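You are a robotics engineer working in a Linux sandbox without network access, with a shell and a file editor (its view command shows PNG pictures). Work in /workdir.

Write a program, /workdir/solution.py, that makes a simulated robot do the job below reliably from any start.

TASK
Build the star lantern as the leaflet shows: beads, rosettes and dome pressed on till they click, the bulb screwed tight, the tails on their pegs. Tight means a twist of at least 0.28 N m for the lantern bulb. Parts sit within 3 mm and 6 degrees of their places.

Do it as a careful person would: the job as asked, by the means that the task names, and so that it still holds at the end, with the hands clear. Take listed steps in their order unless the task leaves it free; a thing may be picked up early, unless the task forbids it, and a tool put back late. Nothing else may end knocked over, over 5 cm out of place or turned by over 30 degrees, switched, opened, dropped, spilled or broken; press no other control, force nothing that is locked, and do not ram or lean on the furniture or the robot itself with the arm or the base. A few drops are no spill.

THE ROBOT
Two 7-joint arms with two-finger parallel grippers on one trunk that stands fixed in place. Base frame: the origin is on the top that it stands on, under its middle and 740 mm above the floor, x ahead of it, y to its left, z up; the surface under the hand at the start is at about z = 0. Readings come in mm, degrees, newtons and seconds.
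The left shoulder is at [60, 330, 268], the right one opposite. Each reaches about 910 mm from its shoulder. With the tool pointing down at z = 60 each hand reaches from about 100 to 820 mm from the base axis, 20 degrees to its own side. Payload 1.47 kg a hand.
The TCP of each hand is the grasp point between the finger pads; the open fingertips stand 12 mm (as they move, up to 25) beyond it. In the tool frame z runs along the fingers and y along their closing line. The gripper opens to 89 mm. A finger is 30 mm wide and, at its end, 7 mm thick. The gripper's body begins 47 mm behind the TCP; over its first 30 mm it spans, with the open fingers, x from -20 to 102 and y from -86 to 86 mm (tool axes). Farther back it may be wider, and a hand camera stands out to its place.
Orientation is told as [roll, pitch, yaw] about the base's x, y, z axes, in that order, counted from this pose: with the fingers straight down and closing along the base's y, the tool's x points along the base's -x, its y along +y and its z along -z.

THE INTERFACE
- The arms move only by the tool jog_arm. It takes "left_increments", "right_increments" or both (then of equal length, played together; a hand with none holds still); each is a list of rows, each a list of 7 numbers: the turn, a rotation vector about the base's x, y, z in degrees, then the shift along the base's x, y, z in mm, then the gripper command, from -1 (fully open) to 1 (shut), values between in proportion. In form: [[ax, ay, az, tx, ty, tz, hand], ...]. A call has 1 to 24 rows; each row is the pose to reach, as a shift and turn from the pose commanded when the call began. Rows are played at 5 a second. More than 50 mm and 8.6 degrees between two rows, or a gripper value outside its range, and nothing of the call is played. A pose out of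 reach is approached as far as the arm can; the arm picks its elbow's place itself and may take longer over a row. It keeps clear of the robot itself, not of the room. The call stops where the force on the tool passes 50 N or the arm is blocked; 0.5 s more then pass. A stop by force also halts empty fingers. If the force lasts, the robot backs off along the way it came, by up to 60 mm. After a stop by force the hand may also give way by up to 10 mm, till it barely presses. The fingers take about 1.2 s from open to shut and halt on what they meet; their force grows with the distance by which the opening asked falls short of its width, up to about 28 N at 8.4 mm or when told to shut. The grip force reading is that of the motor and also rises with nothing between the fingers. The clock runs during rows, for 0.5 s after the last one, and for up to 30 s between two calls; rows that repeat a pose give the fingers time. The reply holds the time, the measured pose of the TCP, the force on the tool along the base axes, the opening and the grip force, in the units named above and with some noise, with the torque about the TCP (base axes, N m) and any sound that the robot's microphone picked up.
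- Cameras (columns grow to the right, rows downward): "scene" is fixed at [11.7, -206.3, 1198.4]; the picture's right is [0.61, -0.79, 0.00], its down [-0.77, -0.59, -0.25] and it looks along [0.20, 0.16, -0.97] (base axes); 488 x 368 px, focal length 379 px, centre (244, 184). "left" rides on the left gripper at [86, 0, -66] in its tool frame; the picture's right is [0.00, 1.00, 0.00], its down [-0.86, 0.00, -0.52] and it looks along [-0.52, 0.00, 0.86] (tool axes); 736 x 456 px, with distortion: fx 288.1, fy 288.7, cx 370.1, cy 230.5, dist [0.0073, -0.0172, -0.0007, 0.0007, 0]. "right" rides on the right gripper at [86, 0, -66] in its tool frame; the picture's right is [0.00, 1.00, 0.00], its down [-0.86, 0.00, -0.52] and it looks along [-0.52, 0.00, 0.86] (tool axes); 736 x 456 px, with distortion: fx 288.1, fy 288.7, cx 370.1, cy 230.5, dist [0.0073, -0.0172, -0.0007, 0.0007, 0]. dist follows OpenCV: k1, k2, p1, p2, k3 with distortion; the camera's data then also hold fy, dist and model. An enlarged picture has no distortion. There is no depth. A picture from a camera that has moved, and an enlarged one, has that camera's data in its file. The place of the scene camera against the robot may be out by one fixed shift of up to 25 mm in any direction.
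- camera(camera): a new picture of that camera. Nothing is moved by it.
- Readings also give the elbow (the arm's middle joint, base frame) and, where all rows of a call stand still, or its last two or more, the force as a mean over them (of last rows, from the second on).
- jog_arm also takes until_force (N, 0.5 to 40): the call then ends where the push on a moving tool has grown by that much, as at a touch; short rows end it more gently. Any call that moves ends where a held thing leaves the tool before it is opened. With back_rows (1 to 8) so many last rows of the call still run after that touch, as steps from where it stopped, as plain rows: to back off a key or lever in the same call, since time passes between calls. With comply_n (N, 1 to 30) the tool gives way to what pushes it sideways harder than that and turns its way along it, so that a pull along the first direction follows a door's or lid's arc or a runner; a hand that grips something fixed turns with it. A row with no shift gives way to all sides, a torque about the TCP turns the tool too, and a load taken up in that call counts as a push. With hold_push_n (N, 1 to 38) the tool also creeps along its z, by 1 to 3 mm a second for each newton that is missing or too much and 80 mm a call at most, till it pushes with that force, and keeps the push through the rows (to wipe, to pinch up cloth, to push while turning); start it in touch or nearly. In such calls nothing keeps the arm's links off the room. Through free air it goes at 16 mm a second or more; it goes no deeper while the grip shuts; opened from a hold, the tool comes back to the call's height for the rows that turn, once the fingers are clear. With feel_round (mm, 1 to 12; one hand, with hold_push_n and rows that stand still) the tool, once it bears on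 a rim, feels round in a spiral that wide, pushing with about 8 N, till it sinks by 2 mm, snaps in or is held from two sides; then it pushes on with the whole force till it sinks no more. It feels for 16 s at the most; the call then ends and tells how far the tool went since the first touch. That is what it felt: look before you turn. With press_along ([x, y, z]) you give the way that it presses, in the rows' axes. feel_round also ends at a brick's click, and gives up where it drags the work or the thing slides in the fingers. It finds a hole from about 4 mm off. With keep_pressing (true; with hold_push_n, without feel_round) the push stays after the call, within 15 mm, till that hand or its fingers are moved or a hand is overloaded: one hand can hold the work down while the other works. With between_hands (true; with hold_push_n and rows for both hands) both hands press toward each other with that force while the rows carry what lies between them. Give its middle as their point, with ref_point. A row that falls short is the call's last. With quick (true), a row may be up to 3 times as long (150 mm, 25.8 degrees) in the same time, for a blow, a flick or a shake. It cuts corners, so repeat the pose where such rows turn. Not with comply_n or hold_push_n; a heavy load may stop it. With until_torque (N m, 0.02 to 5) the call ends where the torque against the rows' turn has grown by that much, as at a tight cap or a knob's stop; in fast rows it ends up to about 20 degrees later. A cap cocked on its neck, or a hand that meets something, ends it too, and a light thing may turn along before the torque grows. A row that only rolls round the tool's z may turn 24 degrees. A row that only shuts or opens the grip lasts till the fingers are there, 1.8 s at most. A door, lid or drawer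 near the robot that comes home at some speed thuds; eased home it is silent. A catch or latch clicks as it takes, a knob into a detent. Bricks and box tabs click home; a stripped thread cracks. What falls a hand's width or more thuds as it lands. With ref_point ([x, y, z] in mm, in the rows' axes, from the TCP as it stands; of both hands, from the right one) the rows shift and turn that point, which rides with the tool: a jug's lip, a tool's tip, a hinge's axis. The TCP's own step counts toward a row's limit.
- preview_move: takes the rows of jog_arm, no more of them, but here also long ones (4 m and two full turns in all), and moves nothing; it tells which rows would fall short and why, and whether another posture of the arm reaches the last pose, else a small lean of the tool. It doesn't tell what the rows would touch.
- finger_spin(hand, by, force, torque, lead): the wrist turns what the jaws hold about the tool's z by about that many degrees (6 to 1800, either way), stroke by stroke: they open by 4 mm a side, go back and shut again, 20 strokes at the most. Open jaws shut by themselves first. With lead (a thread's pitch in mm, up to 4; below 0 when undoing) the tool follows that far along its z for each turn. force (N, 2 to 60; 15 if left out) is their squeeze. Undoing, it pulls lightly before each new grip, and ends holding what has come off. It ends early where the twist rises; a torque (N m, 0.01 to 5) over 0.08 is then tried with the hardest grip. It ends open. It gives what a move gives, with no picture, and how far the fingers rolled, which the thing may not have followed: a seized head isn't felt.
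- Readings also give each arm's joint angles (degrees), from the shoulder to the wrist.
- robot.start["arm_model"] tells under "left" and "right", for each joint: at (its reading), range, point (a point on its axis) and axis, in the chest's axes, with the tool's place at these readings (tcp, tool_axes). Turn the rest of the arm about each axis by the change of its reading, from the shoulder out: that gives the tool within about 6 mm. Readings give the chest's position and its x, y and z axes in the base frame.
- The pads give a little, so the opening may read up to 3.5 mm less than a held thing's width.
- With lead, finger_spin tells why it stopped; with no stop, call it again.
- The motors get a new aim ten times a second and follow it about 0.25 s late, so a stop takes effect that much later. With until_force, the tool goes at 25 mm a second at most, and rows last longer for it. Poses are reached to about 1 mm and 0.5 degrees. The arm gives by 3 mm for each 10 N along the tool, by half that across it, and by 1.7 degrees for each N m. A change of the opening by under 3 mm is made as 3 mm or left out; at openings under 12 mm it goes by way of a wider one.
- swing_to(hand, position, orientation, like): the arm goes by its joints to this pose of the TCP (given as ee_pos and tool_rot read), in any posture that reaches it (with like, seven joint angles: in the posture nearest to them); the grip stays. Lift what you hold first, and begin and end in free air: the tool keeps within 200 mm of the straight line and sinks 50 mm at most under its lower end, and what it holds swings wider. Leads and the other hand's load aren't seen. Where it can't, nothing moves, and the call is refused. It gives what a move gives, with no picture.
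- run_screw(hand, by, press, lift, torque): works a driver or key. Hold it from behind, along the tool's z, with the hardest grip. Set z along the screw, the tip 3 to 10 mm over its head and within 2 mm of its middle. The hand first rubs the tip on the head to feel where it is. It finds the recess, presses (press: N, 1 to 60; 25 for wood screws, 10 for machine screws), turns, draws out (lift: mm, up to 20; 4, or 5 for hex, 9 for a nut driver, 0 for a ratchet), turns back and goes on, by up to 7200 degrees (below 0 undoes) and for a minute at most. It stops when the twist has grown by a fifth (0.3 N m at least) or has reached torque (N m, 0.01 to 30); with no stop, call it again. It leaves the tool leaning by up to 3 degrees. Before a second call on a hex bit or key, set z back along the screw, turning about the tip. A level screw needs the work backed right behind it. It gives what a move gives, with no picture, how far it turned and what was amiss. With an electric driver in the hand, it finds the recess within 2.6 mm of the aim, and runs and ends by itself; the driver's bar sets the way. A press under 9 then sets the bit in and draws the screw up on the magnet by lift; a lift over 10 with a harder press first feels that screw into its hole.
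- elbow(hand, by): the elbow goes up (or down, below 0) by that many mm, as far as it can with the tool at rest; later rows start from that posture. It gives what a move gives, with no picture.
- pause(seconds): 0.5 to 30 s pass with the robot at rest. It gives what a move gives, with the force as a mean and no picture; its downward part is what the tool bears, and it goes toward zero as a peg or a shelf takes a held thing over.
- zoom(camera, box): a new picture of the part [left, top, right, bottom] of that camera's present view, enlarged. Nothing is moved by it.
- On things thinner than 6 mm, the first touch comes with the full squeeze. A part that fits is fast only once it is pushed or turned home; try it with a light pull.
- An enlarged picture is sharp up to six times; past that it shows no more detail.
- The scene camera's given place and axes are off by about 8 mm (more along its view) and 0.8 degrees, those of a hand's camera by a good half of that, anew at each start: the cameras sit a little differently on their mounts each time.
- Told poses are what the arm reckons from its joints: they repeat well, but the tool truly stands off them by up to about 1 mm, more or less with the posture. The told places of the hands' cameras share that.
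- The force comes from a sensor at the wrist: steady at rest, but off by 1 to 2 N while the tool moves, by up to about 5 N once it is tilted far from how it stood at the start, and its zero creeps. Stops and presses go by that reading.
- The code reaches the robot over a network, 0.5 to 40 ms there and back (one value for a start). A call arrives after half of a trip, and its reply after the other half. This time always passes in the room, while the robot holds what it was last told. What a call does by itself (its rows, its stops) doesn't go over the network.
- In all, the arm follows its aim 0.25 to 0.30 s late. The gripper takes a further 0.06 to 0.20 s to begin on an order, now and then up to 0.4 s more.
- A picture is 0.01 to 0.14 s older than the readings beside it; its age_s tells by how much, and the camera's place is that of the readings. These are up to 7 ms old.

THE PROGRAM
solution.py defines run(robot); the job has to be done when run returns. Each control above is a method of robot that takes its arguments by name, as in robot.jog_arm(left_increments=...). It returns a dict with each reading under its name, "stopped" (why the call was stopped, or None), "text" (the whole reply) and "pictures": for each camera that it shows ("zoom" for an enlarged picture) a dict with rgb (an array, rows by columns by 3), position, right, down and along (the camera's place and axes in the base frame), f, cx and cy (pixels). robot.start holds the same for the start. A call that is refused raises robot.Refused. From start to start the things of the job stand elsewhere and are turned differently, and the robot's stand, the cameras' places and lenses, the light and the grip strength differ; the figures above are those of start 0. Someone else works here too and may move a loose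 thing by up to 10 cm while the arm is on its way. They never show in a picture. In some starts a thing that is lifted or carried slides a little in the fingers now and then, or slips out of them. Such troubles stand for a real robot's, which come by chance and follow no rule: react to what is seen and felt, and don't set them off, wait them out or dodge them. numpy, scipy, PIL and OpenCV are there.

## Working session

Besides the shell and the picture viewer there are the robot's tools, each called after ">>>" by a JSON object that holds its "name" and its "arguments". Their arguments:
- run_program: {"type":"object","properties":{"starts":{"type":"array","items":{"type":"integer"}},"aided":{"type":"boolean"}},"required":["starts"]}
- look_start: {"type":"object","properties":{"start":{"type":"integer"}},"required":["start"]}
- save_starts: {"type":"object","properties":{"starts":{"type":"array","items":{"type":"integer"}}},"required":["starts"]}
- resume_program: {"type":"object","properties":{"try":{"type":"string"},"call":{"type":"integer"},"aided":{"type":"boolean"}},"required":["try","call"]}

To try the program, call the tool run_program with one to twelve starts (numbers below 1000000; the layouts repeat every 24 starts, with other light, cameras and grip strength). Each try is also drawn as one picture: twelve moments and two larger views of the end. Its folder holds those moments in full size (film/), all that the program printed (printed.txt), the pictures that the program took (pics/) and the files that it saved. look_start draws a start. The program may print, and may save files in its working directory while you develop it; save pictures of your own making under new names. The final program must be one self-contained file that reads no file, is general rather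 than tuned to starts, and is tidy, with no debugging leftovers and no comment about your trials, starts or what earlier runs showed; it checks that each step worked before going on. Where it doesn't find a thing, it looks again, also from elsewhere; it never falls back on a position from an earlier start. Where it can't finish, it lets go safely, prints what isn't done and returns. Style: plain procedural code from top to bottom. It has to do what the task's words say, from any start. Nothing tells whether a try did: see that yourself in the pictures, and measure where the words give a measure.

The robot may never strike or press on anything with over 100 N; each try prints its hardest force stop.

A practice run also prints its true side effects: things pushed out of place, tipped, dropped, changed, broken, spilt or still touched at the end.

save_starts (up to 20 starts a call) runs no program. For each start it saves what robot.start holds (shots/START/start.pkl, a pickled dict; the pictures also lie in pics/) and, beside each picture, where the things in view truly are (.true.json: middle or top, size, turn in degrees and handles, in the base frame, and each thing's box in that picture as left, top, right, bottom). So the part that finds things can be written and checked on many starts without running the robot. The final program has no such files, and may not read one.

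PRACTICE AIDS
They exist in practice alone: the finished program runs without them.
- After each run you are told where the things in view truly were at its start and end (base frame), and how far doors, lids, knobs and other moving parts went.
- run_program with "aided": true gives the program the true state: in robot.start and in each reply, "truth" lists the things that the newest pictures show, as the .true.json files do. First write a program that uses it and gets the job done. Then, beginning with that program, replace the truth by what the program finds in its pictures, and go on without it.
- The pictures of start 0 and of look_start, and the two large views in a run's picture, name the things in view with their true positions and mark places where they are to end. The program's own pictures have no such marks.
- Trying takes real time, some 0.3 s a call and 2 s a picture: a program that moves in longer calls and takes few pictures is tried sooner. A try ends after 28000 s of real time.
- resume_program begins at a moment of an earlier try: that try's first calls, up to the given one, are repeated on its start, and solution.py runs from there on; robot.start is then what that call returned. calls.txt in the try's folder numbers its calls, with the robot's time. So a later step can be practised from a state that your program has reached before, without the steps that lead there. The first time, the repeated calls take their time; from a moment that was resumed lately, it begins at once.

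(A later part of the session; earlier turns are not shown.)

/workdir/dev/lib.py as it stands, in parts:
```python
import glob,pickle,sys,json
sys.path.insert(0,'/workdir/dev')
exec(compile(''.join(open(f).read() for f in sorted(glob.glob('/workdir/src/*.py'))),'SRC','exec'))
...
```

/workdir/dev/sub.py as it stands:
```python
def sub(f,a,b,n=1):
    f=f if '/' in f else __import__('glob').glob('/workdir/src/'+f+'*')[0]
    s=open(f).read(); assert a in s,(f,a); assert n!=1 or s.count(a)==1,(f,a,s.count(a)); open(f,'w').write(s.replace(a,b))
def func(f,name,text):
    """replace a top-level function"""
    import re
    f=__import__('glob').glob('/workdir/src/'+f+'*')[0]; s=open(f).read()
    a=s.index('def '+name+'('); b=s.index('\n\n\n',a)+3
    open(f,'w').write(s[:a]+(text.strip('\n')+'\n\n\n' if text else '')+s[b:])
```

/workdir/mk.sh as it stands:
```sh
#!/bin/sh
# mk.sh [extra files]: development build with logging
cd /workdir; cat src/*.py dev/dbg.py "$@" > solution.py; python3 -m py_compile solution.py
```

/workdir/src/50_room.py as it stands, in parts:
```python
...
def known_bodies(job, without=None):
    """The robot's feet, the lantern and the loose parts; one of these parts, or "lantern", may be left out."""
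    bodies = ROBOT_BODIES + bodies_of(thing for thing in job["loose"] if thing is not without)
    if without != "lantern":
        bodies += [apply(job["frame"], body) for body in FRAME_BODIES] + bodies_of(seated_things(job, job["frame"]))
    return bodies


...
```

>>> {"name": "run_program", "arguments": {"starts": [48,49,50,51,53,56,57,12,15,16,19,22], "aided": true}}

```text
start 48: the program crashed; ended at 9 s after 4 calls; force stops 0; side effects: none; picture: runs/020_start48/film.png
truly, at the start (base frame, mm): lantern frame middle [292.0, -186.0, 21.0], turned -176.0 degrees; red star point middle [293.0, 285.0, 10.0], turned 176.0 degrees; red star point middle [165.0, 95.0, 10.0], turned -32.0 degrees; red star point middle [163.0, 252.0, 10.0], turned 74.0 degrees; red star point middle [186.0, 392.0, 10.0], turned -111.0 degrees; red star point middle [346.0, 34.0, 10.0], turned 43.0 degrees; blue collar middle [422.0, 202.0, 9.0], turned -9.0 degrees; pink lantern tail middle [555.0, 305.0, 7.0], turned -52.0 degrees; pink lantern tail middle [424.0, 336.0, 7.0], turned 166.0 degrees; yellow bead middle [470.0, -463.0, 9.0], turned -60.0 degrees; green rosette middle [176.0, -474.0, 9.0], turned -47.0 degrees; yellow bead middle [315.0, -455.0, 9.0], turned 168.0 degrees; green rosette middle [300.0, -387.0, 9.0], turned 127.0 degrees; yellow bead middle [246.0, -375.0, 9.0], turned 176.0 degrees; green rosette middle [117.0, -491.0, 9.0], turned -170.0 degrees; yellow bead middle [213.0, -550.0, 9.0], turned -78.0 degrees
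truly, at the end (base frame, mm): lantern frame middle [292.0, -186.0, 21.0], turned -176.0 degrees; red star point middle [293.0, 285.0, 10.0], turned 176.0 degrees; red star point middle [165.0, 95.0, 10.0], turned -32.0 degrees; red star point middle [163.0, 252.0, 10.0], turned 74.0 degrees; red star point middle [186.0, 392.0, 10.0], turned -111.0 degrees; red star point middle [346.0, 34.0, 10.0], turned 43.0 degrees; blue collar middle [422.0, 202.0, 9.0], turned -9.0 degrees; pink lantern tail middle [555.0, 305.0, 7.0], turned -52.0 degrees; pink lantern tail middle [424.0, 336.0, 7.0], turned 166.0 degrees; yellow bead middle [470.0, -463.0, 9.0], turned -60.0 degrees; green rosette middle [176.0, -474.0, 9.0], turned -47.0 degrees; yellow bead middle [315.0, -455.0, 9.0], turned 168.0 degrees; green rosette middle [300.0, -387.0, 9.0], turned 127.0 degrees; yellow bead middle [246.0, -375.0, 9.0], turned 176.0 degrees; green rosette middle [117.0, -491.0, 9.0], turned -170.0 degrees; yellow bead middle [213.0, -550.0, 9.0], turned -78.0 degrees
Traceback (most recent call last):
  File "solution.py", line 1320, in run
    if not survey(job):
           ~~~~~~^^^^^
  File "solution.py", line 905, in survey
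    pics += look_around(job, sweep)
            ~~~~~~~~~~~^^^^^^^^^^^^
  File "solution.py", line 849, in look_around
    if park(job, other(hand)) and go(job, hand, H):
                                  ~~^^^^^^^^^^^^^^
  File "solution.py", line 788, in go
    if (is_at(job, hand, goal) and abs(opening(job, hand) - width) < 4) or travel(job, hand, goal, width):
                                                                           ~~~~~~^^^^^^^^^^^^^^^^^^^^^^^^
  File "solution.py", line 770, in travel
    way, height = best_way(height_maps(job), hand, here, goal, np.vstack(points + [hand_points(opening(job, hand))]))
                           ~~~~~~~~~~~^^^^^
  File "solution.py", line 620, in height_maps
    for body in known_bodies(job, without):
                ~~~~~~~~~~~~^^^^^^^^^^^^^^
  File "solution.py", line 606, in known_bodies
    bodies += [apply(job["frame"], body) for body in FRAME_BODIES] + bodies_of(seated_things(job, job["frame"]))
               ~~~~~^^^^^^^^^^^^^^^^^^^^
  File "solution.py", line 38, in apply
    return np.asarray(points, float) @ T[:3, :3].T + T[:3, 3]
                                       ~^^^^^^^^
TypeError: 'NoneType' object is not subscriptable

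start 49: the program crashed; ended at 10 s after 4 calls; force stops 0; side effects: none; picture: runs/020_start49/film.png
truly, at the start (base frame, mm): lantern frame middle [377.0, -106.0, 21.0], turned -88.0 degrees; red star point middle [522.0, 389.0, 10.0], turned 84.0 degrees; red star point middle [246.0, 129.0, 10.0], turned -10.0 degrees; red star point middle [642.0, 236.0, 10.0], turned -3.0 degrees; red star point middle [236.0, 444.0, 10.0], turned -113.0 degrees; red star point middle [268.0, 283.0, 10.0], turned -59.0 degrees; blue collar middle [412.0, 277.0, 9.0], turned -90.0 degrees; pink lantern tail middle [442.0, 151.0, 7.0], turned -89.0 degrees; pink lantern tail middle [392.0, 481.0, 7.0], turned 136.0 degrees; yellow bead middle [466.0, -298.0, 9.0], turned -3.0 degrees; green rosette middle [181.0, -192.0, 9.0], turned -74.0 degrees; yellow bead middle [545.0, -287.0, 9.0], turned 72.0 degrees; green rosette middle [252.0, -306.0, 9.0], turned -160.0 degrees; yellow bead middle [155.0, -296.0, 9.0], turned -22.0 degrees; green rosette middle [506.0, -383.0, 9.0], turned 170.0 degrees; yellow bead middle [287.0, -440.0, 9.0], turned 44.0 degrees
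truly, at the end (base frame, mm): lantern frame middle [377.0, -106.0, 21.0], turned -88.0 degrees; red star point middle [522.0, 389.0, 10.0], turned 84.0 degrees; red star point middle [246.0, 129.0, 10.0], turned -10.0 degrees; red star point middle [642.0, 236.0, 10.0], turned -3.0 degrees; red star point middle [236.0, 444.0, 10.0], turned -113.0 degrees; red star point middle [268.0, 283.0, 10.0], turned -59.0 degrees; blue collar middle [412.0, 277.0, 9.0], turned -90.0 degrees; pink lantern tail middle [442.0, 151.0, 7.0], turned -89.0 degrees; pink lantern tail middle [392.0, 481.0, 7.0], turned 136.0 degrees; yellow bead middle [466.0, -298.0, 9.0], turned -3.0 degrees; green rosette middle [181.0, -192.0, 9.0], turned -74.0 degrees; yellow bead middle [545.0, -287.0, 9.0], turned 72.0 degrees; green rosette middle [252.0, -306.0, 9.0], turned -160.0 degrees; yellow bead middle [155.0, -296.0, 9.0], turned -22.0 degrees; green rosette middle [506.0, -383.0, 9.0], turned 170.0 degrees; yellow bead middle [287.0, -440.0, 9.0], turned 44.0 degrees
Traceback (most recent call last):
  File "solution.py", line 1320, in run
    if not survey(job):
           ~~~~~~^^^^^
  File "solution.py", line 905, in survey
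    pics += look_around(job, sweep)
            ~~~~~~~~~~~^^^^^^^^^^^^
  File "solution.py", line 849, in look_around
    if park(job, other(hand)) and go(job, hand, H):
                                  ~~^^^^^^^^^^^^^^
  File "solution.py", line 788, in go
    if (is_at(job, hand, goal) and abs(opening(job, hand) - width) < 4) or travel(job, hand, goal, width):
                                                                           ~~~~~~^^^^^^^^^^^^^^^^^^^^^^^^
  File "solution.py", line 770, in travel
    way, height = best_way(height_maps(job), hand, here, goal, np.vstack(points + [hand_points(opening(job, hand))]))
                           ~~~~~~~~~~~^^^^^
  File "solution.py", line 620, in height_maps
    for body in known_bodies(job, without):
                ~~~~~~~~~~~~^^^^^^^^^^^^^^
  File "solution.py", line 606, in known_bodies
    bodies += [apply(job["frame"], body) for body in FRAME_BODIES] + bodies_of(seated_things(job, job["frame"]))
               ~~~~~^^^^^^^^^^^^^^^^^^^^
  File "solution.py", line 38, in apply
    return np.asarray(points, float) @ T[:3, :3].T + T[:3, 3]
                                       ~^^^^^^^^
TypeError: 'NoneType' object is not subscriptable

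start 50: the program crashed; ended at 10 s after 4 calls; force stops 0; side effects: none; picture: runs/020_start50/film.png
truly, at the start (base frame, mm): lantern frame middle [284.0, -192.0, 21.0], turned 173.0 degrees; red star point middle [384.0, 79.0, 10.0], turned -112.0 degrees; red star point middle [246.0, 180.0, 10.0], turned -44.0 degrees; red star point middle [501.0, 171.0, 10.0], turned -87.0 degrees; blue collar middle [372.0, 376.0, 9.0], turned 86.0 degrees; pink lantern tail middle [402.0, 219.0, 7.0], turned -47.0 degrees; pink lantern tail middle [545.0, 332.0, 7.0], turned -178.0 degrees; yellow bead middle [544.0, -481.0, 9.0], turned -164.0 degrees; green rosette middle [88.0, -485.0, 9.0], turned 179.0 degrees; yellow bead middle [264.0, -416.0, 9.0], turned 165.0 degrees; green rosette middle [321.0, -430.0, 9.0], turned -24.0 degrees; yellow bead middle [486.0, -183.0, 9.0], turned -94.0 degrees; green rosette middle [129.0, -542.0, 9.0], turned -177.0 degrees; yellow bead middle [335.0, -378.0, 9.0], turned -80.0 degrees; green rosette middle [480.0, -282.0, 9.0], turned 151.0 degrees; yellow bead middle [516.0, -541.0, 9.0], turned -49.0 degrees
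truly, at the end (base frame, mm): lantern frame middle [284.0, -192.0, 21.0], turned 173.0 degrees; red star point middle [384.0, 79.0, 10.0], turned -112.0 degrees; red star point middle [246.0, 180.0, 10.0], turned -44.0 degrees; red star point middle [200.0, 43.0, 10.0], turned 173.0 degrees; red star point middle [200.0, 365.0, 10.0], turned -62.0 degrees; red star point middle [501.0, 171.0, 10.0], turned -87.0 degrees; blue collar middle [372.0, 376.0, 9.0], turned 86.0 degrees; pink lantern tail middle [402.0, 219.0, 7.0], turned -47.0 degrees; pink lantern tail middle [545.0, 332.0, 7.0], turned -178.0 degrees; yellow bead middle [544.0, -481.0, 9.0], turned -164.0 degrees; green rosette middle [88.0, -485.0, 9.0], turned 179.0 degrees; yellow bead middle [264.0, -416.0, 9.0], turned 165.0 degrees; green rosette middle [321.0, -430.0, 9.0], turned -24.0 degrees; yellow bead middle [486.0, -183.0, 9.0], turned -94.0 degrees; green rosette middle [129.0, -542.0, 9.0], turned -177.0 degrees; yellow bead middle [335.0, -378.0, 9.0], turned -80.0 degrees
Traceback (most recent call last):
  File "solution.py", line 1320, in run
    if not survey(job):
           ~~~~~~^^^^^
  File "solution.py", line 905, in survey
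    pics += look_around(job, sweep)
            ~~~~~~~~~~~^^^^^^^^^^^^
  File "solution.py", line 849, in look_around
    if park(job, other(hand)) and go(job, hand, H):
                                  ~~^^^^^^^^^^^^^^
  File "solution.py", line 788, in go
    if (is_at(job, hand, goal) and abs(opening(job, hand) - width) < 4) or travel(job, hand, goal, width):
                                                                           ~~~~~~^^^^^^^^^^^^^^^^^^^^^^^^
  File "solution.py", line 770, in travel
    way, height = best_way(height_maps(job), hand, here, goal, np.vstack(points + [hand_points(opening(job, hand))]))
                           ~~~~~~~~~~~^^^^^
  File "solution.py", line 620, in height_maps
    for body in known_bodies(job, without):
                ~~~~~~~~~~~~^^^^^^^^^^^^^^
  File "solution.py", line 606, in known_bodies
    bodies += [apply(job["frame"], body) for body in FRAME_BODIES] + bodies_of(seated_things(job, job["frame"]))
               ~~~~~^^^^^^^^^^^^^^^^^^^^
  File "solution.py", line 38, in apply
    return np.asarray(points, float) @ T[:3, :3].T + T[:3, 3]
                                       ~^^^^^^^^
TypeError: 'NoneType' object is not subscriptable

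start 51: the program crashed; ended at 9 s after 4 calls; force stops 0; side effects: none; picture: runs/020_start51/film.png
truly, at the start (base frame, mm): lantern frame middle [359.0, -225.0, 21.0], turned -90.0 degrees; red star point middle [147.0, -90.0, 10.0], turned -46.0 degrees; red star point middle [226.0, 77.0, 10.0], turned -2.0 degrees; red star point middle [389.0, 178.0, 10.0], turned -36.0 degrees; red star point middle [225.0, 344.0, 10.0], turned 68.0 degrees; red star point middle [521.0, 146.0, 10.0], turned -99.0 degrees; blue collar middle [396.0, 49.0, 9.0], turned -94.0 degrees; pink lantern tail middle [545.0, 287.0, 7.0], turned -149.0 degrees; pink lantern tail middle [392.0, 352.0, 7.0], turned -81.0 degrees; yellow bead middle [194.0, -433.0, 9.0], turned 66.0 degrees; green rosette middle [461.0, -515.0, 9.0], turned 72.0 degrees; yellow bead middle [157.0, -272.0, 9.0], turned 85.0 degrees; green rosette middle [334.0, -489.0, 9.0], turned -105.0 degrees; yellow bead middle [249.0, -432.0, 9.0], turned -27.0 degrees; green rosette middle [586.0, -501.0, 9.0], turned -83.0 degrees; yellow bead middle [210.0, -515.0, 9.0], turned 79.0 degrees
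truly, at the end (base frame, mm): lantern frame middle [359.0, -225.0, 21.0], turned -90.0 degrees; red star point middle [147.0, -90.0, 10.0], turned -46.0 degrees; red star point middle [226.0, 77.0, 10.0], turned -2.0 degrees; red star point middle [389.0, 178.0, 10.0], turned -36.0 degrees; red star point middle [225.0, 344.0, 10.0], turned 68.0 degrees; red star point middle [521.0, 146.0, 10.0], turned -99.0 degrees; blue collar middle [396.0, 49.0, 9.0], turned -94.0 degrees; pink lantern tail middle [545.0, 287.0, 7.0], turned -149.0 degrees; pink lantern tail middle [392.0, 352.0, 7.0], turned -81.0 degrees; yellow bead middle [194.0, -433.0, 9.0], turned 66.0 degrees; green rosette middle [461.0, -515.0, 9.0], turned 72.0 degrees; yellow bead middle [157.0, -272.0, 9.0], turned 85.0 degrees; green rosette middle [334.0, -489.0, 9.0], turned -105.0 degrees; yellow bead middle [249.0, -432.0, 9.0], turned -27.0 degrees; green rosette middle [586.0, -501.0, 9.0], turned -83.0 degrees; yellow bead middle [210.0, -515.0, 9.0], turned 79.0 degrees
Traceback (most recent call last):
  File "solution.py", line 1320, in run
    if not survey(job):
           ~~~~~~^^^^^
  File "solution.py", line 905, in survey
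    pics += look_around(job, sweep)
            ~~~~~~~~~~~^^^^^^^^^^^^
  File "solution.py", line 849, in look_around
    if park(job, other(hand)) and go(job, hand, H):
                                  ~~^^^^^^^^^^^^^^
  File "solution.py", line 788, in go
    if (is_at(job, hand, goal) and abs(opening(job, hand) - width) < 4) or travel(job, hand, goal, width):
                                                                           ~~~~~~^^^^^^^^^^^^^^^^^^^^^^^^
  File "solution.py", line 770, in travel
    way, height = best_way(height_maps(job), hand, here, goal, np.vstack(points + [hand_points(opening(job, hand))]))
                           ~~~~~~~~~~~^^^^^
  File "solution.py", line 620, in height_maps
    for body in known_bodies(job, without):
                ~~~~~~~~~~~~^^^^^^^^^^^^^^
  File "solution.py", line 606, in known_bodies
    bodies += [apply(job["frame"], body) for body in FRAME_BODIES] + bodies_of(seated_things(job, job["frame"]))
               ~~~~~^^^^^^^^^^^^^^^^^^^^
  File "solution.py", line 38, in apply
    return np.asarray(points, float) @ T[:3, :3].T + T[:3, 3]
                                       ~^^^^^^^^
TypeError: 'NoneType' object is not subscriptable

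start 53: the program crashed; ended at 9 s after 4 calls; force stops 0; side effects: none; picture: runs/020_start53/film.png
truly, at the start (base frame, mm): lantern frame middle [269.0, 244.0, 21.0], turned 93.0 degrees; red star point middle [312.0, 489.0, 10.0], turned 169.0 degrees; red star point middle [116.0, 584.0, 10.0], turned 161.0 degrees; red star point middle [181.0, 473.0, 10.0], turned -83.0 degrees; red star point middle [112.0, 719.0, 10.0], turned 20.0 degrees; red star point middle [475.0, 445.0, 10.0], turned -179.0 degrees; blue collar middle [513.0, 593.0, 9.0], turned -50.0 degrees; pink lantern tail middle [307.0, 628.0, 7.0], turned 66.0 degrees; pink lantern tail middle [404.0, 759.0, 7.0], turned -71.0 degrees; yellow bead middle [236.0, 60.0, 9.0], turned -131.0 degrees; green rosette middle [162.0, -13.0, 9.0], turned -117.0 degrees; yellow bead middle [524.0, 5.0, 9.0], turned 83.0 degrees; green rosette middle [461.0, -130.0, 9.0], turned 59.0 degrees; yellow bead middle [487.0, 186.0, 9.0], turned 79.0 degrees; green rosette middle [298.0, -152.0, 9.0], turned -113.0 degrees; yellow bead middle [480.0, -181.0, 9.0], turned -179.0 degrees
truly, at the end (base frame, mm): lantern frame middle [269.0, 244.0, 21.0], turned 93.0 degrees; red star point middle [312.0, 489.0, 10.0], turned 169.0 degrees; red star point middle [116.0, 584.0, 10.0], turned 161.0 degrees; red star point middle [181.0, 473.0, 10.0], turned -83.0 degrees; red star point middle [112.0, 719.0, 10.0], turned 20.0 degrees; red star point middle [475.0, 445.0, 10.0], turned -179.0 degrees; blue collar middle [513.0, 593.0, 9.0], turned -50.0 degrees; pink lantern tail middle [307.0, 628.0, 7.0], turned 66.0 degrees; pink lantern tail middle [404.0, 759.0, 7.0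], turned -71.0 degrees; yellow bead middle [236.0, 60.0, 9.0], turned -131.0 degrees; green rosette middle [162.0, -13.0, 9.0], turned -117.0 degrees; yellow bead middle [524.0, 5.0, 9.0], turned 83.0 degrees; green rosette middle [461.0, -130.0, 9.0], turned 59.0 degrees; yellow bead middle [487.0, 186.0, 9.0], turned 79.0 degrees; yellow bead middle [480.0, -181.0, 9.0], turned -179.0 degrees; green rosette middle [600.0, -56.0, 9.0], turned -81.0 degrees
Traceback (most recent call last):
  File "solution.py", line 1320, in run
    if not survey(job):
           ~~~~~~^^^^^
  File "solution.py", line 905, in survey
    pics += look_around(job, sweep)
            ~~~~~~~~~~~^^^^^^^^^^^^
  File "solution.py", line 849, in look_around
    if park(job, other(hand)) and go(job, hand, H):
                                  ~~^^^^^^^^^^^^^^
  File "solution.py", line 788, in go
    if (is_at(job, hand, goal) and abs(opening(job, hand) - width) < 4) or travel(job, hand, goal, width):
                                                                           ~~~~~~^^^^^^^^^^^^^^^^^^^^^^^^
  File "solution.py", line 770, in travel
    way, height = best_way(height_maps(job), hand, here, goal, np.vstack(points + [hand_points(opening(job, hand))]))
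                           ~~~~~~~~~~~^^^^^
  File "solution.py", line 620, in height_maps
    for body in known_bodies(job, without):
                ~~~~~~~~~~~~^^^^^^^^^^^^^^
  File "solution.py", line 606, in known_bodies
    bodies += [apply(job["frame"], body) for body in FRAME_BODIES] + bodies_of(seated_things(job, job["frame"]))
               ~~~~~^^^^^^^^^^^^^^^^^^^^
  File "solution.py", line 38, in apply
    return np.asarray(points, float) @ T[:3, :3].T + T[:3, 3]
                                       ~^^^^^^^^
TypeError: 'NoneType' object is not subscriptable

start 56: the program crashed; ended at 9 s after 4 calls; force stops 0; side effects: none; picture: runs/020_start56/film.png
truly, at the start (base frame, mm): lantern frame middle [382.0, 381.0, 21.0], turned -88.0 degrees; red star point middle [110.0, 908.0, 10.0], turned 15.0 degrees; red star point middle [199.0, 734.0, 10.0], turned -75.0 degrees; red star point middle [104.0, 556.0, 10.0], turned 171.0 degrees; red star point middle [632.0, 849.0, 10.0], turned 28.0 degrees; red star point middle [440.0, 644.0, 10.0], turned 92.0 degrees; blue collar middle [388.0, 787.0, 9.0], turned 34.0 degrees; pink lantern tail middle [524.0, 775.0, 7.0], turned -91.0 degrees; pink lantern tail middle [286.0, 935.0, 7.0], turned -140.0 degrees; yellow bead middle [574.0, 171.0, 9.0], turned 37.0 degrees; green rosette middle [221.0, 129.0, 9.0], turned -112.0 degrees; yellow bead middle [401.0, 123.0, 9.0], turned 148.0 degrees; green rosette middle [341.0, 25.0, 9.0], turned -54.0 degrees; yellow bead middle [238.0, -25.0, 9.0], turned 117.0 degrees; green rosette middle [301.0, 142.0, 9.0], turned 77.0 degrees; yellow bead middle [562.0, 38.0, 9.0], turned -65.0 degrees
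truly, at the end (base frame, mm): lantern frame middle [382.0, 381.0, 21.0], turned -88.0 degrees; red star point middle [110.0, 908.0, 10.0], turned 15.0 degrees; red star point middle [199.0, 734.0, 10.0], turned -75.0 degrees; red star point middle [104.0, 556.0, 10.0], turned 171.0 degrees; red star point middle [632.0, 849.0, 10.0], turned 28.0 degrees; red star point middle [440.0, 644.0, 10.0], turned 92.0 degrees; blue collar middle [388.0, 787.0, 9.0], turned 34.0 degrees; pink lantern tail middle [524.0, 775.0, 7.0], turned -91.0 degrees; pink lantern tail middle [286.0, 935.0, 7.0], turned -140.0 degrees; yellow bead middle [574.0, 171.0, 9.0], turned 37.0 degrees; green rosette middle [221.0, 129.0, 9.0], turned -112.0 degrees; yellow bead middle [401.0, 123.0, 9.0], turned 148.0 degrees; green rosette middle [341.0, 25.0, 9.0], turned -54.0 degrees; yellow bead middle [238.0, -25.0, 9.0], turned 117.0 degrees; green rosette middle [301.0, 142.0, 9.0], turned 77.0 degrees; yellow bead middle [562.0, 38.0, 9.0], turned -65.0 degrees
Traceback (most recent call last):
  File "solution.py", line 1320, in run
    if not survey(job):
           ~~~~~~^^^^^
  File "solution.py", line 905, in survey
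    pics += look_around(job, sweep)
            ~~~~~~~~~~~^^^^^^^^^^^^
  File "solution.py", line 849, in look_around
    if park(job, other(hand)) and go(job, hand, H):
                                  ~~^^^^^^^^^^^^^^
  File "solution.py", line 788, in go
    if (is_at(job, hand, goal) and abs(opening(job, hand) - width) < 4) or travel(job, hand, goal, width):
                                                                           ~~~~~~^^^^^^^^^^^^^^^^^^^^^^^^
  File "solution.py", line 770, in travel
    way, height = best_way(height_maps(job), hand, here, goal, np.vstack(points + [hand_points(opening(job, hand))]))
                           ~~~~~~~~~~~^^^^^
  File "solution.py", line 620, in height_maps
    for body in known_bodies(job, without):
                ~~~~~~~~~~~~^^^^^^^^^^^^^^
  File "solution.py", line 606, in known_bodies
    bodies += [apply(job["frame"], body) for body in FRAME_BODIES] + bodies_of(seated_things(job, job["frame"]))
               ~~~~~^^^^^^^^^^^^^^^^^^^^
  File "solution.py", line 38, in apply
    return np.asarray(points, float) @ T[:3, :3].T + T[:3, 3]
                                       ~^^^^^^^^
TypeError: 'NoneType' object is not subscriptable

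start 57: the program crashed; ended at 9 s after 4 calls; force stops 0; side effects: none; picture: runs/020_start57/film.png
truly, at the start (base frame, mm): lantern frame middle [283.0, -220.0, 21.0], turned -180.0 degrees; red star point middle [140.0, 139.0, 10.0], turned 161.0 degrees; red star point middle [291.0, 50.0, 10.0], turned 171.0 degrees; red star point middle [184.0, 278.0, 10.0], turned 74.0 degrees; red star point middle [305.0, 352.0, 10.0], turned -153.0 degrees; red star point middle [421.0, 31.0, 10.0], turned 110.0 degrees; blue collar middle [313.0, 226.0, 9.0], turned 73.0 degrees; pink lantern tail middle [539.0, 200.0, 7.0], turned -57.0 degrees; pink lantern tail middle [528.0, 341.0, 7.0], turned 24.0 degrees; yellow bead middle [486.0, -386.0, 9.0], turned 57.0 degrees; green rosette middle [172.0, -602.0, 9.0], turned 160.0 degrees; yellow bead middle [476.0, -436.0, 9.0], turned 12.0 degrees; green rosette middle [463.0, -521.0, 9.0], turned -49.0 degrees; yellow bead middle [636.0, -417.0, 9.0], turned 69.0 degrees; green rosette middle [162.0, -400.0, 9.0], turned -166.0 degrees; yellow bead middle [359.0, -525.0, 9.0], turned 22.0 degrees
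truly, at the end (base frame, mm): lantern frame middle [283.0, -220.0, 21.0], turned -180.0 degrees; red star point middle [140.0, 139.0, 10.0], turned 161.0 degrees; red star point middle [291.0, 50.0, 10.0], turned 171.0 degrees; red star point middle [184.0, 278.0, 10.0], turned 74.0 degrees; red star point middle [305.0, 352.0, 10.0], turned -153.0 degrees; red star point middle [421.0, 31.0, 10.0], turned 110.0 degrees; blue collar middle [313.0, 226.0, 9.0], turned 73.0 degrees; pink lantern tail middle [539.0, 200.0, 7.0], turned -57.0 degrees; pink lantern tail middle [528.0, 341.0, 7.0], turned 24.0 degrees; yellow bead middle [486.0, -386.0, 9.0], turned 57.0 degrees; green rosette middle [172.0, -602.0, 9.0], turned 160.0 degrees; yellow bead middle [476.0, -436.0, 9.0], turned 12.0 degrees; green rosette middle [463.0, -521.0, 9.0], turned -49.0 degrees; yellow bead middle [636.0, -417.0, 9.0], turned 69.0 degrees; green rosette middle [162.0, -400.0, 9.0], turned -166.0 degrees; yellow bead middle [359.0, -525.0, 9.0], turned 22.0 degrees
Traceback (most recent call last):
  File "solution.py", line 1320, in run
    if not survey(job):
           ~~~~~~^^^^^
  File "solution.py", line 905, in survey
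    pics += look_around(job, sweep)
            ~~~~~~~~~~~^^^^^^^^^^^^
  File "solution.py", line 849, in look_around
    if park(job, other(hand)) and go(job, hand, H):
                                  ~~^^^^^^^^^^^^^^
  File "solution.py", line 788, in go
    if (is_at(job, hand, goal) and abs(opening(job, hand) - width) < 4) or travel(job, hand, goal, width):
                                                                           ~~~~~~^^^^^^^^^^^^^^^^^^^^^^^^
  File "solution.py", line 770, in travel
    way, height = best_way(height_maps(job), hand, here, goal, np.vstack(points + [hand_points(opening(job, hand))]))
                           ~~~~~~~~~~~^^^^^
  File "solution.py", line 620, in height_maps
    for body in known_bodies(job, without):
                ~~~~~~~~~~~~^^^^^^^^^^^^^^
  File "solution.py", line 606, in known_bodies
    bodies += [apply(job["frame"], body) for body in FRAME_BODIES] + bodies_of(seated_things(job, job["frame"]))
               ~~~~~^^^^^^^^^^^^^^^^^^^^
  File "solution.py", line 38, in apply
    return np.asarray(points, float) @ T[:3, :3].T + T[:3, 3]
                                       ~^^^^^^^^
TypeError: 'NoneType' object is not subscriptable

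start 12: the program crashed; ended at 9 s after 4 calls; force stops 0; side effects: none; picture: runs/020_start12/film.png
truly, at the start (base frame, mm): lantern frame middle [323.0, -226.0, 21.0], turned -90.0 degrees; red star point middle [203.0, -20.0, 10.0], turned -7.0 degrees; red star point middle [227.0, 84.0, 10.0], turned 40.0 degrees; red star point middle [104.0, 147.0, 10.0], turned -120.0 degrees; red star point middle [396.0, 26.0, 10.0], turned 11.0 degrees; blue collar middle [498.0, 342.0, 9.0], turned -91.0 degrees; pink lantern tail middle [379.0, 165.0, 7.0], turned 55.0 degrees; pink lantern tail middle [533.0, 156.0, 7.0], turned 46.0 degrees; yellow bead middle [343.0, -405.0, 9.0], turned 99.0 degrees; green rosette middle [321.0, -630.0, 9.0], turned -51.0 degrees; yellow bead middle [618.0, -436.0, 9.0], turned 9.0 degrees; green rosette middle [378.0, -569.0, 9.0], turned 88.0 degrees; yellow bead middle [194.0, -547.0, 9.0], turned 171.0 degrees; green rosette middle [181.0, -413.0, 9.0], turned 62.0 degrees; yellow bead middle [521.0, -498.0, 9.0], turned -93.0 degrees; green rosette middle [261.0, -503.0, 9.0], turned -121.0 degrees
truly, at the end (base frame, mm): lantern frame middle [323.0, -226.0, 21.0], turned -90.0 degrees; red star point middle [203.0, -20.0, 10.0], turned -7.0 degrees; red star point middle [227.0, 84.0, 10.0], turned 40.0 degrees; red star point middle [104.0, 147.0, 10.0], turned -120.0 degrees; red star point middle [279.0, 341.0, 10.0], turned -116.0 degrees; red star point middle [396.0, 26.0, 10.0], turned 11.0 degrees; blue collar middle [498.0, 342.0, 9.0], turned -91.0 degrees; pink lantern tail middle [379.0, 165.0, 7.0], turned 55.0 degrees; pink lantern tail middle [533.0, 156.0, 7.0], turned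 46.0 degrees; yellow bead middle [343.0, -405.0, 9.0], turned 99.0 degrees; green rosette middle [321.0, -630.0, 9.0], turned -51.0 degrees; yellow bead middle [618.0, -436.0, 9.0], turned 9.0 degrees; green rosette middle [378.0, -569.0, 9.0], turned 88.0 degrees; yellow bead middle [194.0, -547.0, 9.0], turned 171.0 degrees; green rosette middle [181.0, -413.0, 9.0], turned 62.0 degrees; yellow bead middle [521.0, -498.0, 9.0], turned -93.0 degrees
Traceback (most recent call last):
  File "solution.py", line 1320, in run
    if not survey(job):
           ~~~~~~^^^^^
  File "solution.py", line 905, in survey
    pics += look_around(job, sweep)
            ~~~~~~~~~~~^^^^^^^^^^^^
  File "solution.py", line 849, in look_around
    if park(job, other(hand)) and go(job, hand, H):
                                  ~~^^^^^^^^^^^^^^
  File "solution.py", line 788, in go
    if (is_at(job, hand, goal) and abs(opening(job, hand) - width) < 4) or travel(job, hand, goal, width):
                                                                           ~~~~~~^^^^^^^^^^^^^^^^^^^^^^^^
  File "solution.py", line 770, in travel
    way, height = best_way(height_maps(job), hand, here, goal, np.vstack(points + [hand_points(opening(job, hand))]))
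                           ~~~~~~~~~~~^^^^^
  File "solution.py", line 620, in height_maps
    for body in known_bodies(job, without):
                ~~~~~~~~~~~~^^^^^^^^^^^^^^
  File "solution.py", line 606, in known_bodies
    bodies += [apply(job["frame"], body) for body in FRAME_BODIES] + bodies_of(seated_things(job, job["frame"]))
               ~~~~~^^^^^^^^^^^^^^^^^^^^
  File "solution.py", line 38, in apply
    return np.asarray(points, float) @ T[:3, :3].T + T[:3, 3]
                                       ~^^^^^^^^
TypeError: 'NoneType' object is not subscriptable

start 15: the program crashed; ended at 8 s after 4 calls; force stops 0; side effects: none; picture: runs/020_start15/film.png
truly, at the start (base frame, mm): lantern frame middle [303.0, -142.0, 21.0], turned 95.0 degrees; red star point middle [288.0, 75.0, 10.0], turned -4.0 degrees; red star point middle [280.0, 157.0, 10.0], turned 0.0 degrees; red star point middle [218.0, 371.0, 10.0], turned 41.0 degrees; red star point middle [101.0, 99.0, 10.0], turned 79.0 degrees; red star point middle [447.0, 126.0, 10.0], turned 117.0 degrees; blue collar middle [629.0, 171.0, 9.0], turned 157.0 degrees; pink lantern tail middle [408.0, 240.0, 7.0], turned 159.0 degrees; pink lantern tail middle [367.0, 381.0, 7.0], turned 18.0 degrees; yellow bead middle [457.0, -556.0, 9.0], turned 9.0 degrees; green rosette middle [161.0, -418.0, 9.0], turned 137.0 degrees; yellow bead middle [376.0, -364.0, 9.0], turned -11.0 degrees; green rosette middle [585.0, -415.0, 9.0], turned -48.0 degrees; yellow bead middle [466.0, -337.0, 9.0], turned -124.0 degrees; green rosette middle [248.0, -603.0, 9.0], turned -123.0 degrees; yellow bead middle [318.0, -448.0, 9.0], turned -37.0 degrees
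truly, at the end (base frame, mm): lantern frame middle [303.0, -142.0, 21.0], turned 95.0 degrees; red star point middle [288.0, 75.0, 10.0], turned -4.0 degrees; red star point middle [280.0, 157.0, 10.0], turned 0.0 degrees; red star point middle [218.0, 371.0, 10.0], turned 41.0 degrees; red star point middle [101.0, 99.0, 10.0], turned 79.0 degrees; red star point middle [447.0, 126.0, 10.0], turned 117.0 degrees; blue collar middle [629.0, 171.0, 9.0], turned 157.0 degrees; pink lantern tail middle [408.0, 240.0, 7.0], turned 159.0 degrees; pink lantern tail middle [367.0, 381.0, 7.0], turned 18.0 degrees; yellow bead middle [457.0, -556.0, 9.0], turned 9.0 degrees; green rosette middle [161.0, -418.0, 9.0], turned 137.0 degrees; yellow bead middle [376.0, -364.0, 9.0], turned -11.0 degrees; green rosette middle [585.0, -415.0, 9.0], turned -48.0 degrees; yellow bead middle [466.0, -337.0, 9.0], turned -124.0 degrees; green rosette middle [248.0, -603.0, 9.0], turned -123.0 degrees; yellow bead middle [318.0, -448.0, 9.0], turned -37.0 degrees
Traceback (most recent call last):
  File "solution.py", line 1320, in run
    if not survey(job):
           ~~~~~~^^^^^
  File "solution.py", line 905, in survey
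    pics += look_around(job, sweep)
            ~~~~~~~~~~~^^^^^^^^^^^^
  File "solution.py", line 849, in look_around
    if park(job, other(hand)) and go(job, hand, H):
                                  ~~^^^^^^^^^^^^^^
  File "solution.py", line 788, in go
    if (is_at(job, hand, goal) and abs(opening(job, hand) - width) < 4) or travel(job, hand, goal, width):
                                                                           ~~~~~~^^^^^^^^^^^^^^^^^^^^^^^^
  File "solution.py", line 770, in travel
    way, height = best_way(height_maps(job), hand, here, goal, np.vstack(points + [hand_points(opening(job, hand))]))
                           ~~~~~~~~~~~^^^^^
  File "solution.py", line 620, in height_maps
    for body in known_bodies(job, without):
                ~~~~~~~~~~~~^^^^^^^^^^^^^^
  File "solution.py", line 606, in known_bodies
    bodies += [apply(job["frame"], body) for body in FRAME_BODIES] + bodies_of(seated_things(job, job["frame"]))
               ~~~~~^^^^^^^^^^^^^^^^^^^^
  File "solution.py", line 38, in apply
    return np.asarray(points, float) @ T[:3, :3].T + T[:3, 3]
                                       ~^^^^^^^^
TypeError: 'NoneType' object is not subscriptable

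start 16: the program crashed; ended at 10 s after 4 calls; force stops 0; side effects: none; picture: runs/020_start16/film.png
truly, at the start (base frame, mm): lantern frame middle [381.0, -158.0, 21.0], turned 1.0 degrees; red star point middle [277.0, 53.0, 10.0], turned 166.0 degrees; red star point middle [285.0, 169.0, 10.0], turned -5.0 degrees; red star point middle [116.0, 183.0, 10.0], turned 148.0 degrees; red star point middle [200.0, 351.0, 10.0], turned 96.0 degrees; red star point middle [455.0, 48.0, 10.0], turned -22.0 degrees; blue collar middle [406.0, 178.0, 9.0], turned -85.0 degrees; pink lantern tail middle [630.0, 343.0, 7.0], turned 55.0 degrees; pink lantern tail middle [381.0, 320.0, 7.0], turned -32.0 degrees; yellow bead middle [447.0, -350.0, 9.0], turned 132.0 degrees; green rosette middle [237.0, -413.0, 9.0], turned -47.0 degrees; yellow bead middle [482.0, -446.0, 9.0], turned 154.0 degrees; green rosette middle [316.0, -391.0, 9.0], turned 9.0 degrees; yellow bead middle [520.0, -385.0, 9.0], turned 112.0 degrees; green rosette middle [145.0, -171.0, 9.0], turned -86.0 degrees; yellow bead middle [178.0, -263.0, 9.0], turned 151.0 degrees
truly, at the end (base frame, mm): lantern frame middle [381.0, -158.0, 21.0], turned 1.0 degrees; red star point middle [277.0, 53.0, 10.0], turned 166.0 degrees; red star point middle [285.0, 169.0, 10.0], turned -5.0 degrees; red star point middle [116.0, 183.0, 10.0], turned 148.0 degrees; red star point middle [200.0, 351.0, 10.0], turned 96.0 degrees; red star point middle [455.0, 48.0, 10.0], turned -22.0 degrees; blue collar middle [406.0, 178.0, 9.0], turned -85.0 degrees; pink lantern tail middle [630.0, 343.0, 7.0], turned 55.0 degrees; pink lantern tail middle [381.0, 320.0, 7.0], turned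 -32.0 degrees; yellow bead middle [447.0, -350.0, 9.0], turned 132.0 degrees; green rosette middle [237.0, -413.0, 9.0], turned -47.0 degrees; yellow bead middle [482.0, -446.0, 9.0], turned 154.0 degrees; green rosette middle [316.0, -391.0, 9.0], turned 9.0 degrees; yellow bead middle [520.0, -385.0, 9.0], turned 112.0 degrees; green rosette middle [145.0, -171.0, 9.0], turned -86.0 degrees; yellow bead middle [178.0, -263.0, 9.0], turned 151.0 degrees
Traceback (most recent call last):
  File "solution.py", line 1320, in run
    if not survey(job):
           ~~~~~~^^^^^
  File "solution.py", line 905, in survey
    pics += look_around(job, sweep)
            ~~~~~~~~~~~^^^^^^^^^^^^
  File "solution.py", line 849, in look_around
    if park(job, other(hand)) and go(job, hand, H):
                                  ~~^^^^^^^^^^^^^^
  File "solution.py", line 788, in go
    if (is_at(job, hand, goal) and abs(opening(job, hand) - width) < 4) or travel(job, hand, goal, width):
                                                                           ~~~~~~^^^^^^^^^^^^^^^^^^^^^^^^
  File "solution.py", line 770, in travel
    way, height = best_way(height_maps(job), hand, here, goal, np.vstack(points + [hand_points(opening(job, hand))]))
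                           ~~~~~~~~~~~^^^^^
  File "solution.py", line 620, in height_maps
    for body in known_bodies(job, without):
                ~~~~~~~~~~~~^^^^^^^^^^^^^^
  File "solution.py", line 606, in known_bodies
    bodies += [apply(job["frame"], body) for body in FRAME_BODIES] + bodies_of(seated_things(job, job["frame"]))
               ~~~~~^^^^^^^^^^^^^^^^^^^^
  File "solution.py", line 38, in apply
    return np.asarray(points, float) @ T[:3, :3].T + T[:3, 3]
                                       ~^^^^^^^^
TypeError: 'NoneType' object is not subscriptable

start 19: the program crashed; ended at 8 s after 4 calls; force stops 0; side effects: none; picture: runs/020_start19/film.png
truly, at the start (base frame, mm): lantern frame middle [338.0, -211.0, 21.0], turned -90.0 degrees; red star point middle [245.0, 13.0, 10.0], turned -40.0 degrees; red star point middle [189.0, 137.0, 10.0], turned -21.0 degrees; red star point middle [615.0, 239.0, 10.0], turned 88.0 degrees; red star point middle [399.0, 351.0, 10.0], turned -170.0 degrees; red star point middle [451.0, 6.0, 10.0], turned -38.0 degrees; blue collar middle [366.0, 147.0, 9.0], turned 88.0 degrees; pink lantern tail middle [222.0, 258.0, 7.0], turned -69.0 degrees; pink lantern tail middle [185.0, 382.0, 7.0], turned 5.0 degrees; yellow bead middle [397.0, -488.0, 9.0], turned -153.0 degrees; green rosette middle [333.0, -475.0, 9.0], turned 74.0 degrees; yellow bead middle [279.0, -489.0, 9.0], turned 58.0 degrees; green rosette middle [670.0, -381.0, 9.0], turned 68.0 degrees; yellow bead middle [315.0, -402.0, 9.0], turned -135.0 degrees; green rosette middle [267.0, -568.0, 9.0], turned -140.0 degrees; yellow bead middle [604.0, -511.0, 9.0], turned -74.0 degrees
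truly, at the end (base frame, mm): lantern frame middle [338.0, -211.0, 21.0], turned -90.0 degrees; red star point middle [245.0, 13.0, 10.0], turned -40.0 degrees; red star point middle [189.0, 137.0, 10.0], turned -21.0 degrees; red star point middle [615.0, 239.0, 10.0], turned 88.0 degrees; red star point middle [399.0, 351.0, 10.0], turned -170.0 degrees; red star point middle [451.0, 6.0, 10.0], turned -38.0 degrees; blue collar middle [366.0, 147.0, 9.0], turned 88.0 degrees; pink lantern tail middle [222.0, 258.0, 7.0], turned -69.0 degrees; pink lantern tail middle [185.0, 382.0, 7.0], turned 5.0 degrees; yellow bead middle [397.0, -488.0, 9.0], turned -153.0 degrees; green rosette middle [333.0, -475.0, 9.0], turned 74.0 degrees; yellow bead middle [279.0, -489.0, 9.0], turned 58.0 degrees; green rosette middle [670.0, -381.0, 9.0], turned 68.0 degrees; yellow bead middle [315.0, -402.0, 9.0], turned -135.0 degrees; green rosette middle [267.0, -568.0, 9.0], turned -140.0 degrees; yellow bead middle [604.0, -511.0, 9.0], turned -74.0 degrees
Traceback (most recent call last):
  File "solution.py", line 1320, in run
    if not survey(job):
           ~~~~~~^^^^^
  File "solution.py", line 905, in survey
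    pics += look_around(job, sweep)
            ~~~~~~~~~~~^^^^^^^^^^^^
  File "solution.py", line 849, in look_around
    if park(job, other(hand)) and go(job, hand, H):
                                  ~~^^^^^^^^^^^^^^
  File "solution.py", line 788, in go
    if (is_at(job, hand, goal) and abs(opening(job, hand) - width) < 4) or travel(job, hand, goal, width):
                                                                           ~~~~~~^^^^^^^^^^^^^^^^^^^^^^^^
  File "solution.py", line 770, in travel
    way, height = best_way(height_maps(job), hand, here, goal, np.vstack(points + [hand_points(opening(job, hand))]))
                           ~~~~~~~~~~~^^^^^
  File "solution.py", line 620, in height_maps
    for body in known_bodies(job, without):
                ~~~~~~~~~~~~^^^^^^^^^^^^^^
  File "solution.py", line 606, in known_bodies
    bodies += [apply(job["frame"], body) for body in FRAME_BODIES] + bodies_of(seated_things(job, job["frame"]))
               ~~~~~^^^^^^^^^^^^^^^^^^^^
  File "solution.py", line 38, in apply
    return np.asarray(points, float) @ T[:3, :3].T + T[:3, 3]
                                       ~^^^^^^^^
TypeError: 'NoneType' object is not subscriptable

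start 22: the program crashed; ended at 9 s after 4 calls; force stops 0; side effects: none; picture: runs/020_start22/film.png
truly, at the start (base frame, mm): lantern frame middle [381.0, 443.0, 21.0], turned -175.0 degrees; red star point middle [92.0, 535.0, 10.0], turned -141.0 degrees; red star point middle [270.0, 733.0, 10.0], turned -8.0 degrees; red star point middle [316.0, 998.0, 10.0], turned -11.0 degrees; red star point middle [174.0, 862.0, 10.0], turned -157.0 degrees; red star point middle [436.0, 650.0, 10.0], turned -1.0 degrees; blue collar middle [410.0, 771.0, 9.0], turned -82.0 degrees; pink lantern tail middle [638.0, 876.0, 7.0], turned -23.0 degrees; pink lantern tail middle [563.0, 768.0, 7.0], turned 128.0 degrees; yellow bead middle [366.0, 78.0, 9.0], turned 168.0 degrees; green rosette middle [497.0, 233.0, 9.0], turned 137.0 degrees; yellow bead middle [269.0, 117.0, 9.0], turned 69.0 degrees; green rosette middle [131.0, 140.0, 9.0], turned -37.0 degrees; yellow bead middle [460.0, 175.0, 9.0], turned -100.0 degrees; green rosette middle [175.0, 269.0, 9.0], turned -179.0 degrees; yellow bead middle [551.0, 219.0, 9.0], turned 160.0 degrees
truly, at the end (base frame, mm): lantern frame middle [381.0, 443.0, 21.0], turned -175.0 degrees; red star point middle [92.0, 535.0, 10.0], turned -141.0 degrees; red star point middle [270.0, 733.0, 10.0], turned -8.0 degrees; red star point middle [316.0, 998.0, 10.0], turned -11.0 degrees; red star point middle [174.0, 862.0, 10.0], turned -157.0 degrees; red star point middle [436.0, 650.0, 10.0], turned -1.0 degrees; blue collar middle [410.0, 771.0, 9.0], turned -82.0 degrees; pink lantern tail middle [638.0, 876.0, 7.0], turned -23.0 degrees; pink lantern tail middle [563.0, 768.0, 7.0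], turned 128.0 degrees; yellow bead middle [366.0, 78.0, 9.0], turned 168.0 degrees; green rosette middle [497.0, 233.0, 9.0], turned 137.0 degrees; yellow bead middle [269.0, 117.0, 9.0], turned 69.0 degrees; green rosette middle [131.0, 140.0, 9.0], turned -37.0 degrees; yellow bead middle [460.0, 175.0, 9.0], turned -100.0 degrees; green rosette middle [175.0, 269.0, 9.0], turned -179.0 degrees; yellow bead middle [551.0, 219.0, 9.0], turned 160.0 degrees
Traceback (most recent call last):
  File "solution.py", line 1320, in run
    if not survey(job):
           ~~~~~~^^^^^
  File "solution.py", line 905, in survey
    pics += look_around(job, sweep)
            ~~~~~~~~~~~^^^^^^^^^^^^
  File "solution.py", line 849, in look_around
    if park(job, other(hand)) and go(job, hand, H):
                                  ~~^^^^^^^^^^^^^^
  File "solution.py", line 788, in go
    if (is_at(job, hand, goal) and abs(opening(job, hand) - width) < 4) or travel(job, hand, goal, width):
                                                                           ~~~~~~^^^^^^^^^^^^^^^^^^^^^^^^
  File "solution.py", line 770, in travel
    way, height = best_way(height_maps(job), hand, here, goal, np.vstack(points + [hand_points(opening(job, hand))]))
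                           ~~~~~~~~~~~^^^^^
  File "solution.py", line 620, in height_maps
    for body in known_bodies(job, without):
                ~~~~~~~~~~~~^^^^^^^^^^^^^^
  File "solution.py", line 606, in known_bodies
    bodies += [apply(job["frame"], body) for body in FRAME_BODIES] + bodies_of(seated_things(job, job["frame"]))
               ~~~~~^^^^^^^^^^^^^^^^^^^^
  File "solution.py", line 38, in apply
    return np.asarray(points, float) @ T[:3, :3].T + T[:3, 3]
                                       ~^^^^^^^^
TypeError: 'NoneType' object is not subscriptable
```

```bash
cd /workdir && rm -rf runs/020_* 2>/dev/null; python3 - <<'EOF'
import sys; sys.path.insert(0,'/workdir/dev')
from sub import *
sub('50','if without != "lantern":','if job["frame"] is not None and without != "lantern":')
EOF
./mk.sh
```

```text
(no output)
```

>>> {"name": "run_program", "arguments": {"starts": [22], "aided": true}}

```text
start 22: the program ran to its end; ended at 907 s after 454 calls; force stops 0; side effects: none; picture: runs/021_start22/film.png
truly, at the start (base frame, mm): lantern frame middle [381.0, 443.0, 21.0], turned -175.0 degrees; red star point middle [92.0, 535.0, 10.0], turned -141.0 degrees; red star point middle [270.0, 733.0, 10.0], turned -8.0 degrees; red star point middle [316.0, 998.0, 10.0], turned -11.0 degrees; red star point middle [174.0, 862.0, 10.0], turned -157.0 degrees; red star point middle [436.0, 650.0, 10.0], turned -1.0 degrees; blue collar middle [410.0, 771.0, 9.0], turned -82.0 degrees; pink lantern tail middle [638.0, 876.0, 7.0], turned -23.0 degrees; pink lantern tail middle [563.0, 768.0, 7.0], turned 128.0 degrees; yellow bead middle [366.0, 78.0, 9.0], turned 168.0 degrees; green rosette middle [497.0,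 233.0, 9.0], turned 137.0 degrees; yellow bead middle [269.0, 117.0, 9.0], turned 69.0 degrees; green rosette middle [131.0, 140.0, 9.0], turned -37.0 degrees; yellow bead middle [460.0, 175.0, 9.0], turned -100.0 degrees; green rosette middle [175.0, 269.0, 9.0], turned -179.0 degrees; yellow bead middle [551.0, 219.0, 9.0], turned 160.0 degrees
truly, at the end (base frame, mm): lantern frame middle [381.0, 446.0, 21.0], turned -172.0 degrees; red star point middle [326.0, 499.0, 16.0], turned 135.0 degrees; red star point middle [418.0, 512.0, 16.0], turned 62.0 degrees; red star point middle [392.0, 365.0, 16.0], turned -82.0 degrees; red star point middle [311.0, 408.0, 16.0], turned -154.0 degrees; red star point middle [458.0, 429.0, 16.0], turned -10.0 degrees; blue collar middle [381.0, 443.0, 23.0], turned -104.0 degrees; pink lantern tail middle [437.0, 618.0, 11.0], turned 98.0 degrees; pink lantern tail middle [279.0, 595.0, 11.0], turned 98.0 degrees; yellow bead middle [429.0, 534.0, 23.0], turned -89.0 degrees; green rosette middle [286.0, 459.0, 15.0], turned -112.0 degrees; yellow bead middle [396.0, 340.0, 23.0], turned -103.0 degrees; green rosette middle [367.0, 538.0, 15.0], turned 131.0 degrees; yellow bead middle [289.0, 397.0, 23.0], turned -60.0 degrees; green rosette middle [468.0, 485.0, 15.0], turned -2.0 degrees; yellow bead middle [483.0, 425.0, 23.0], turned -97.0 degrees
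end
```

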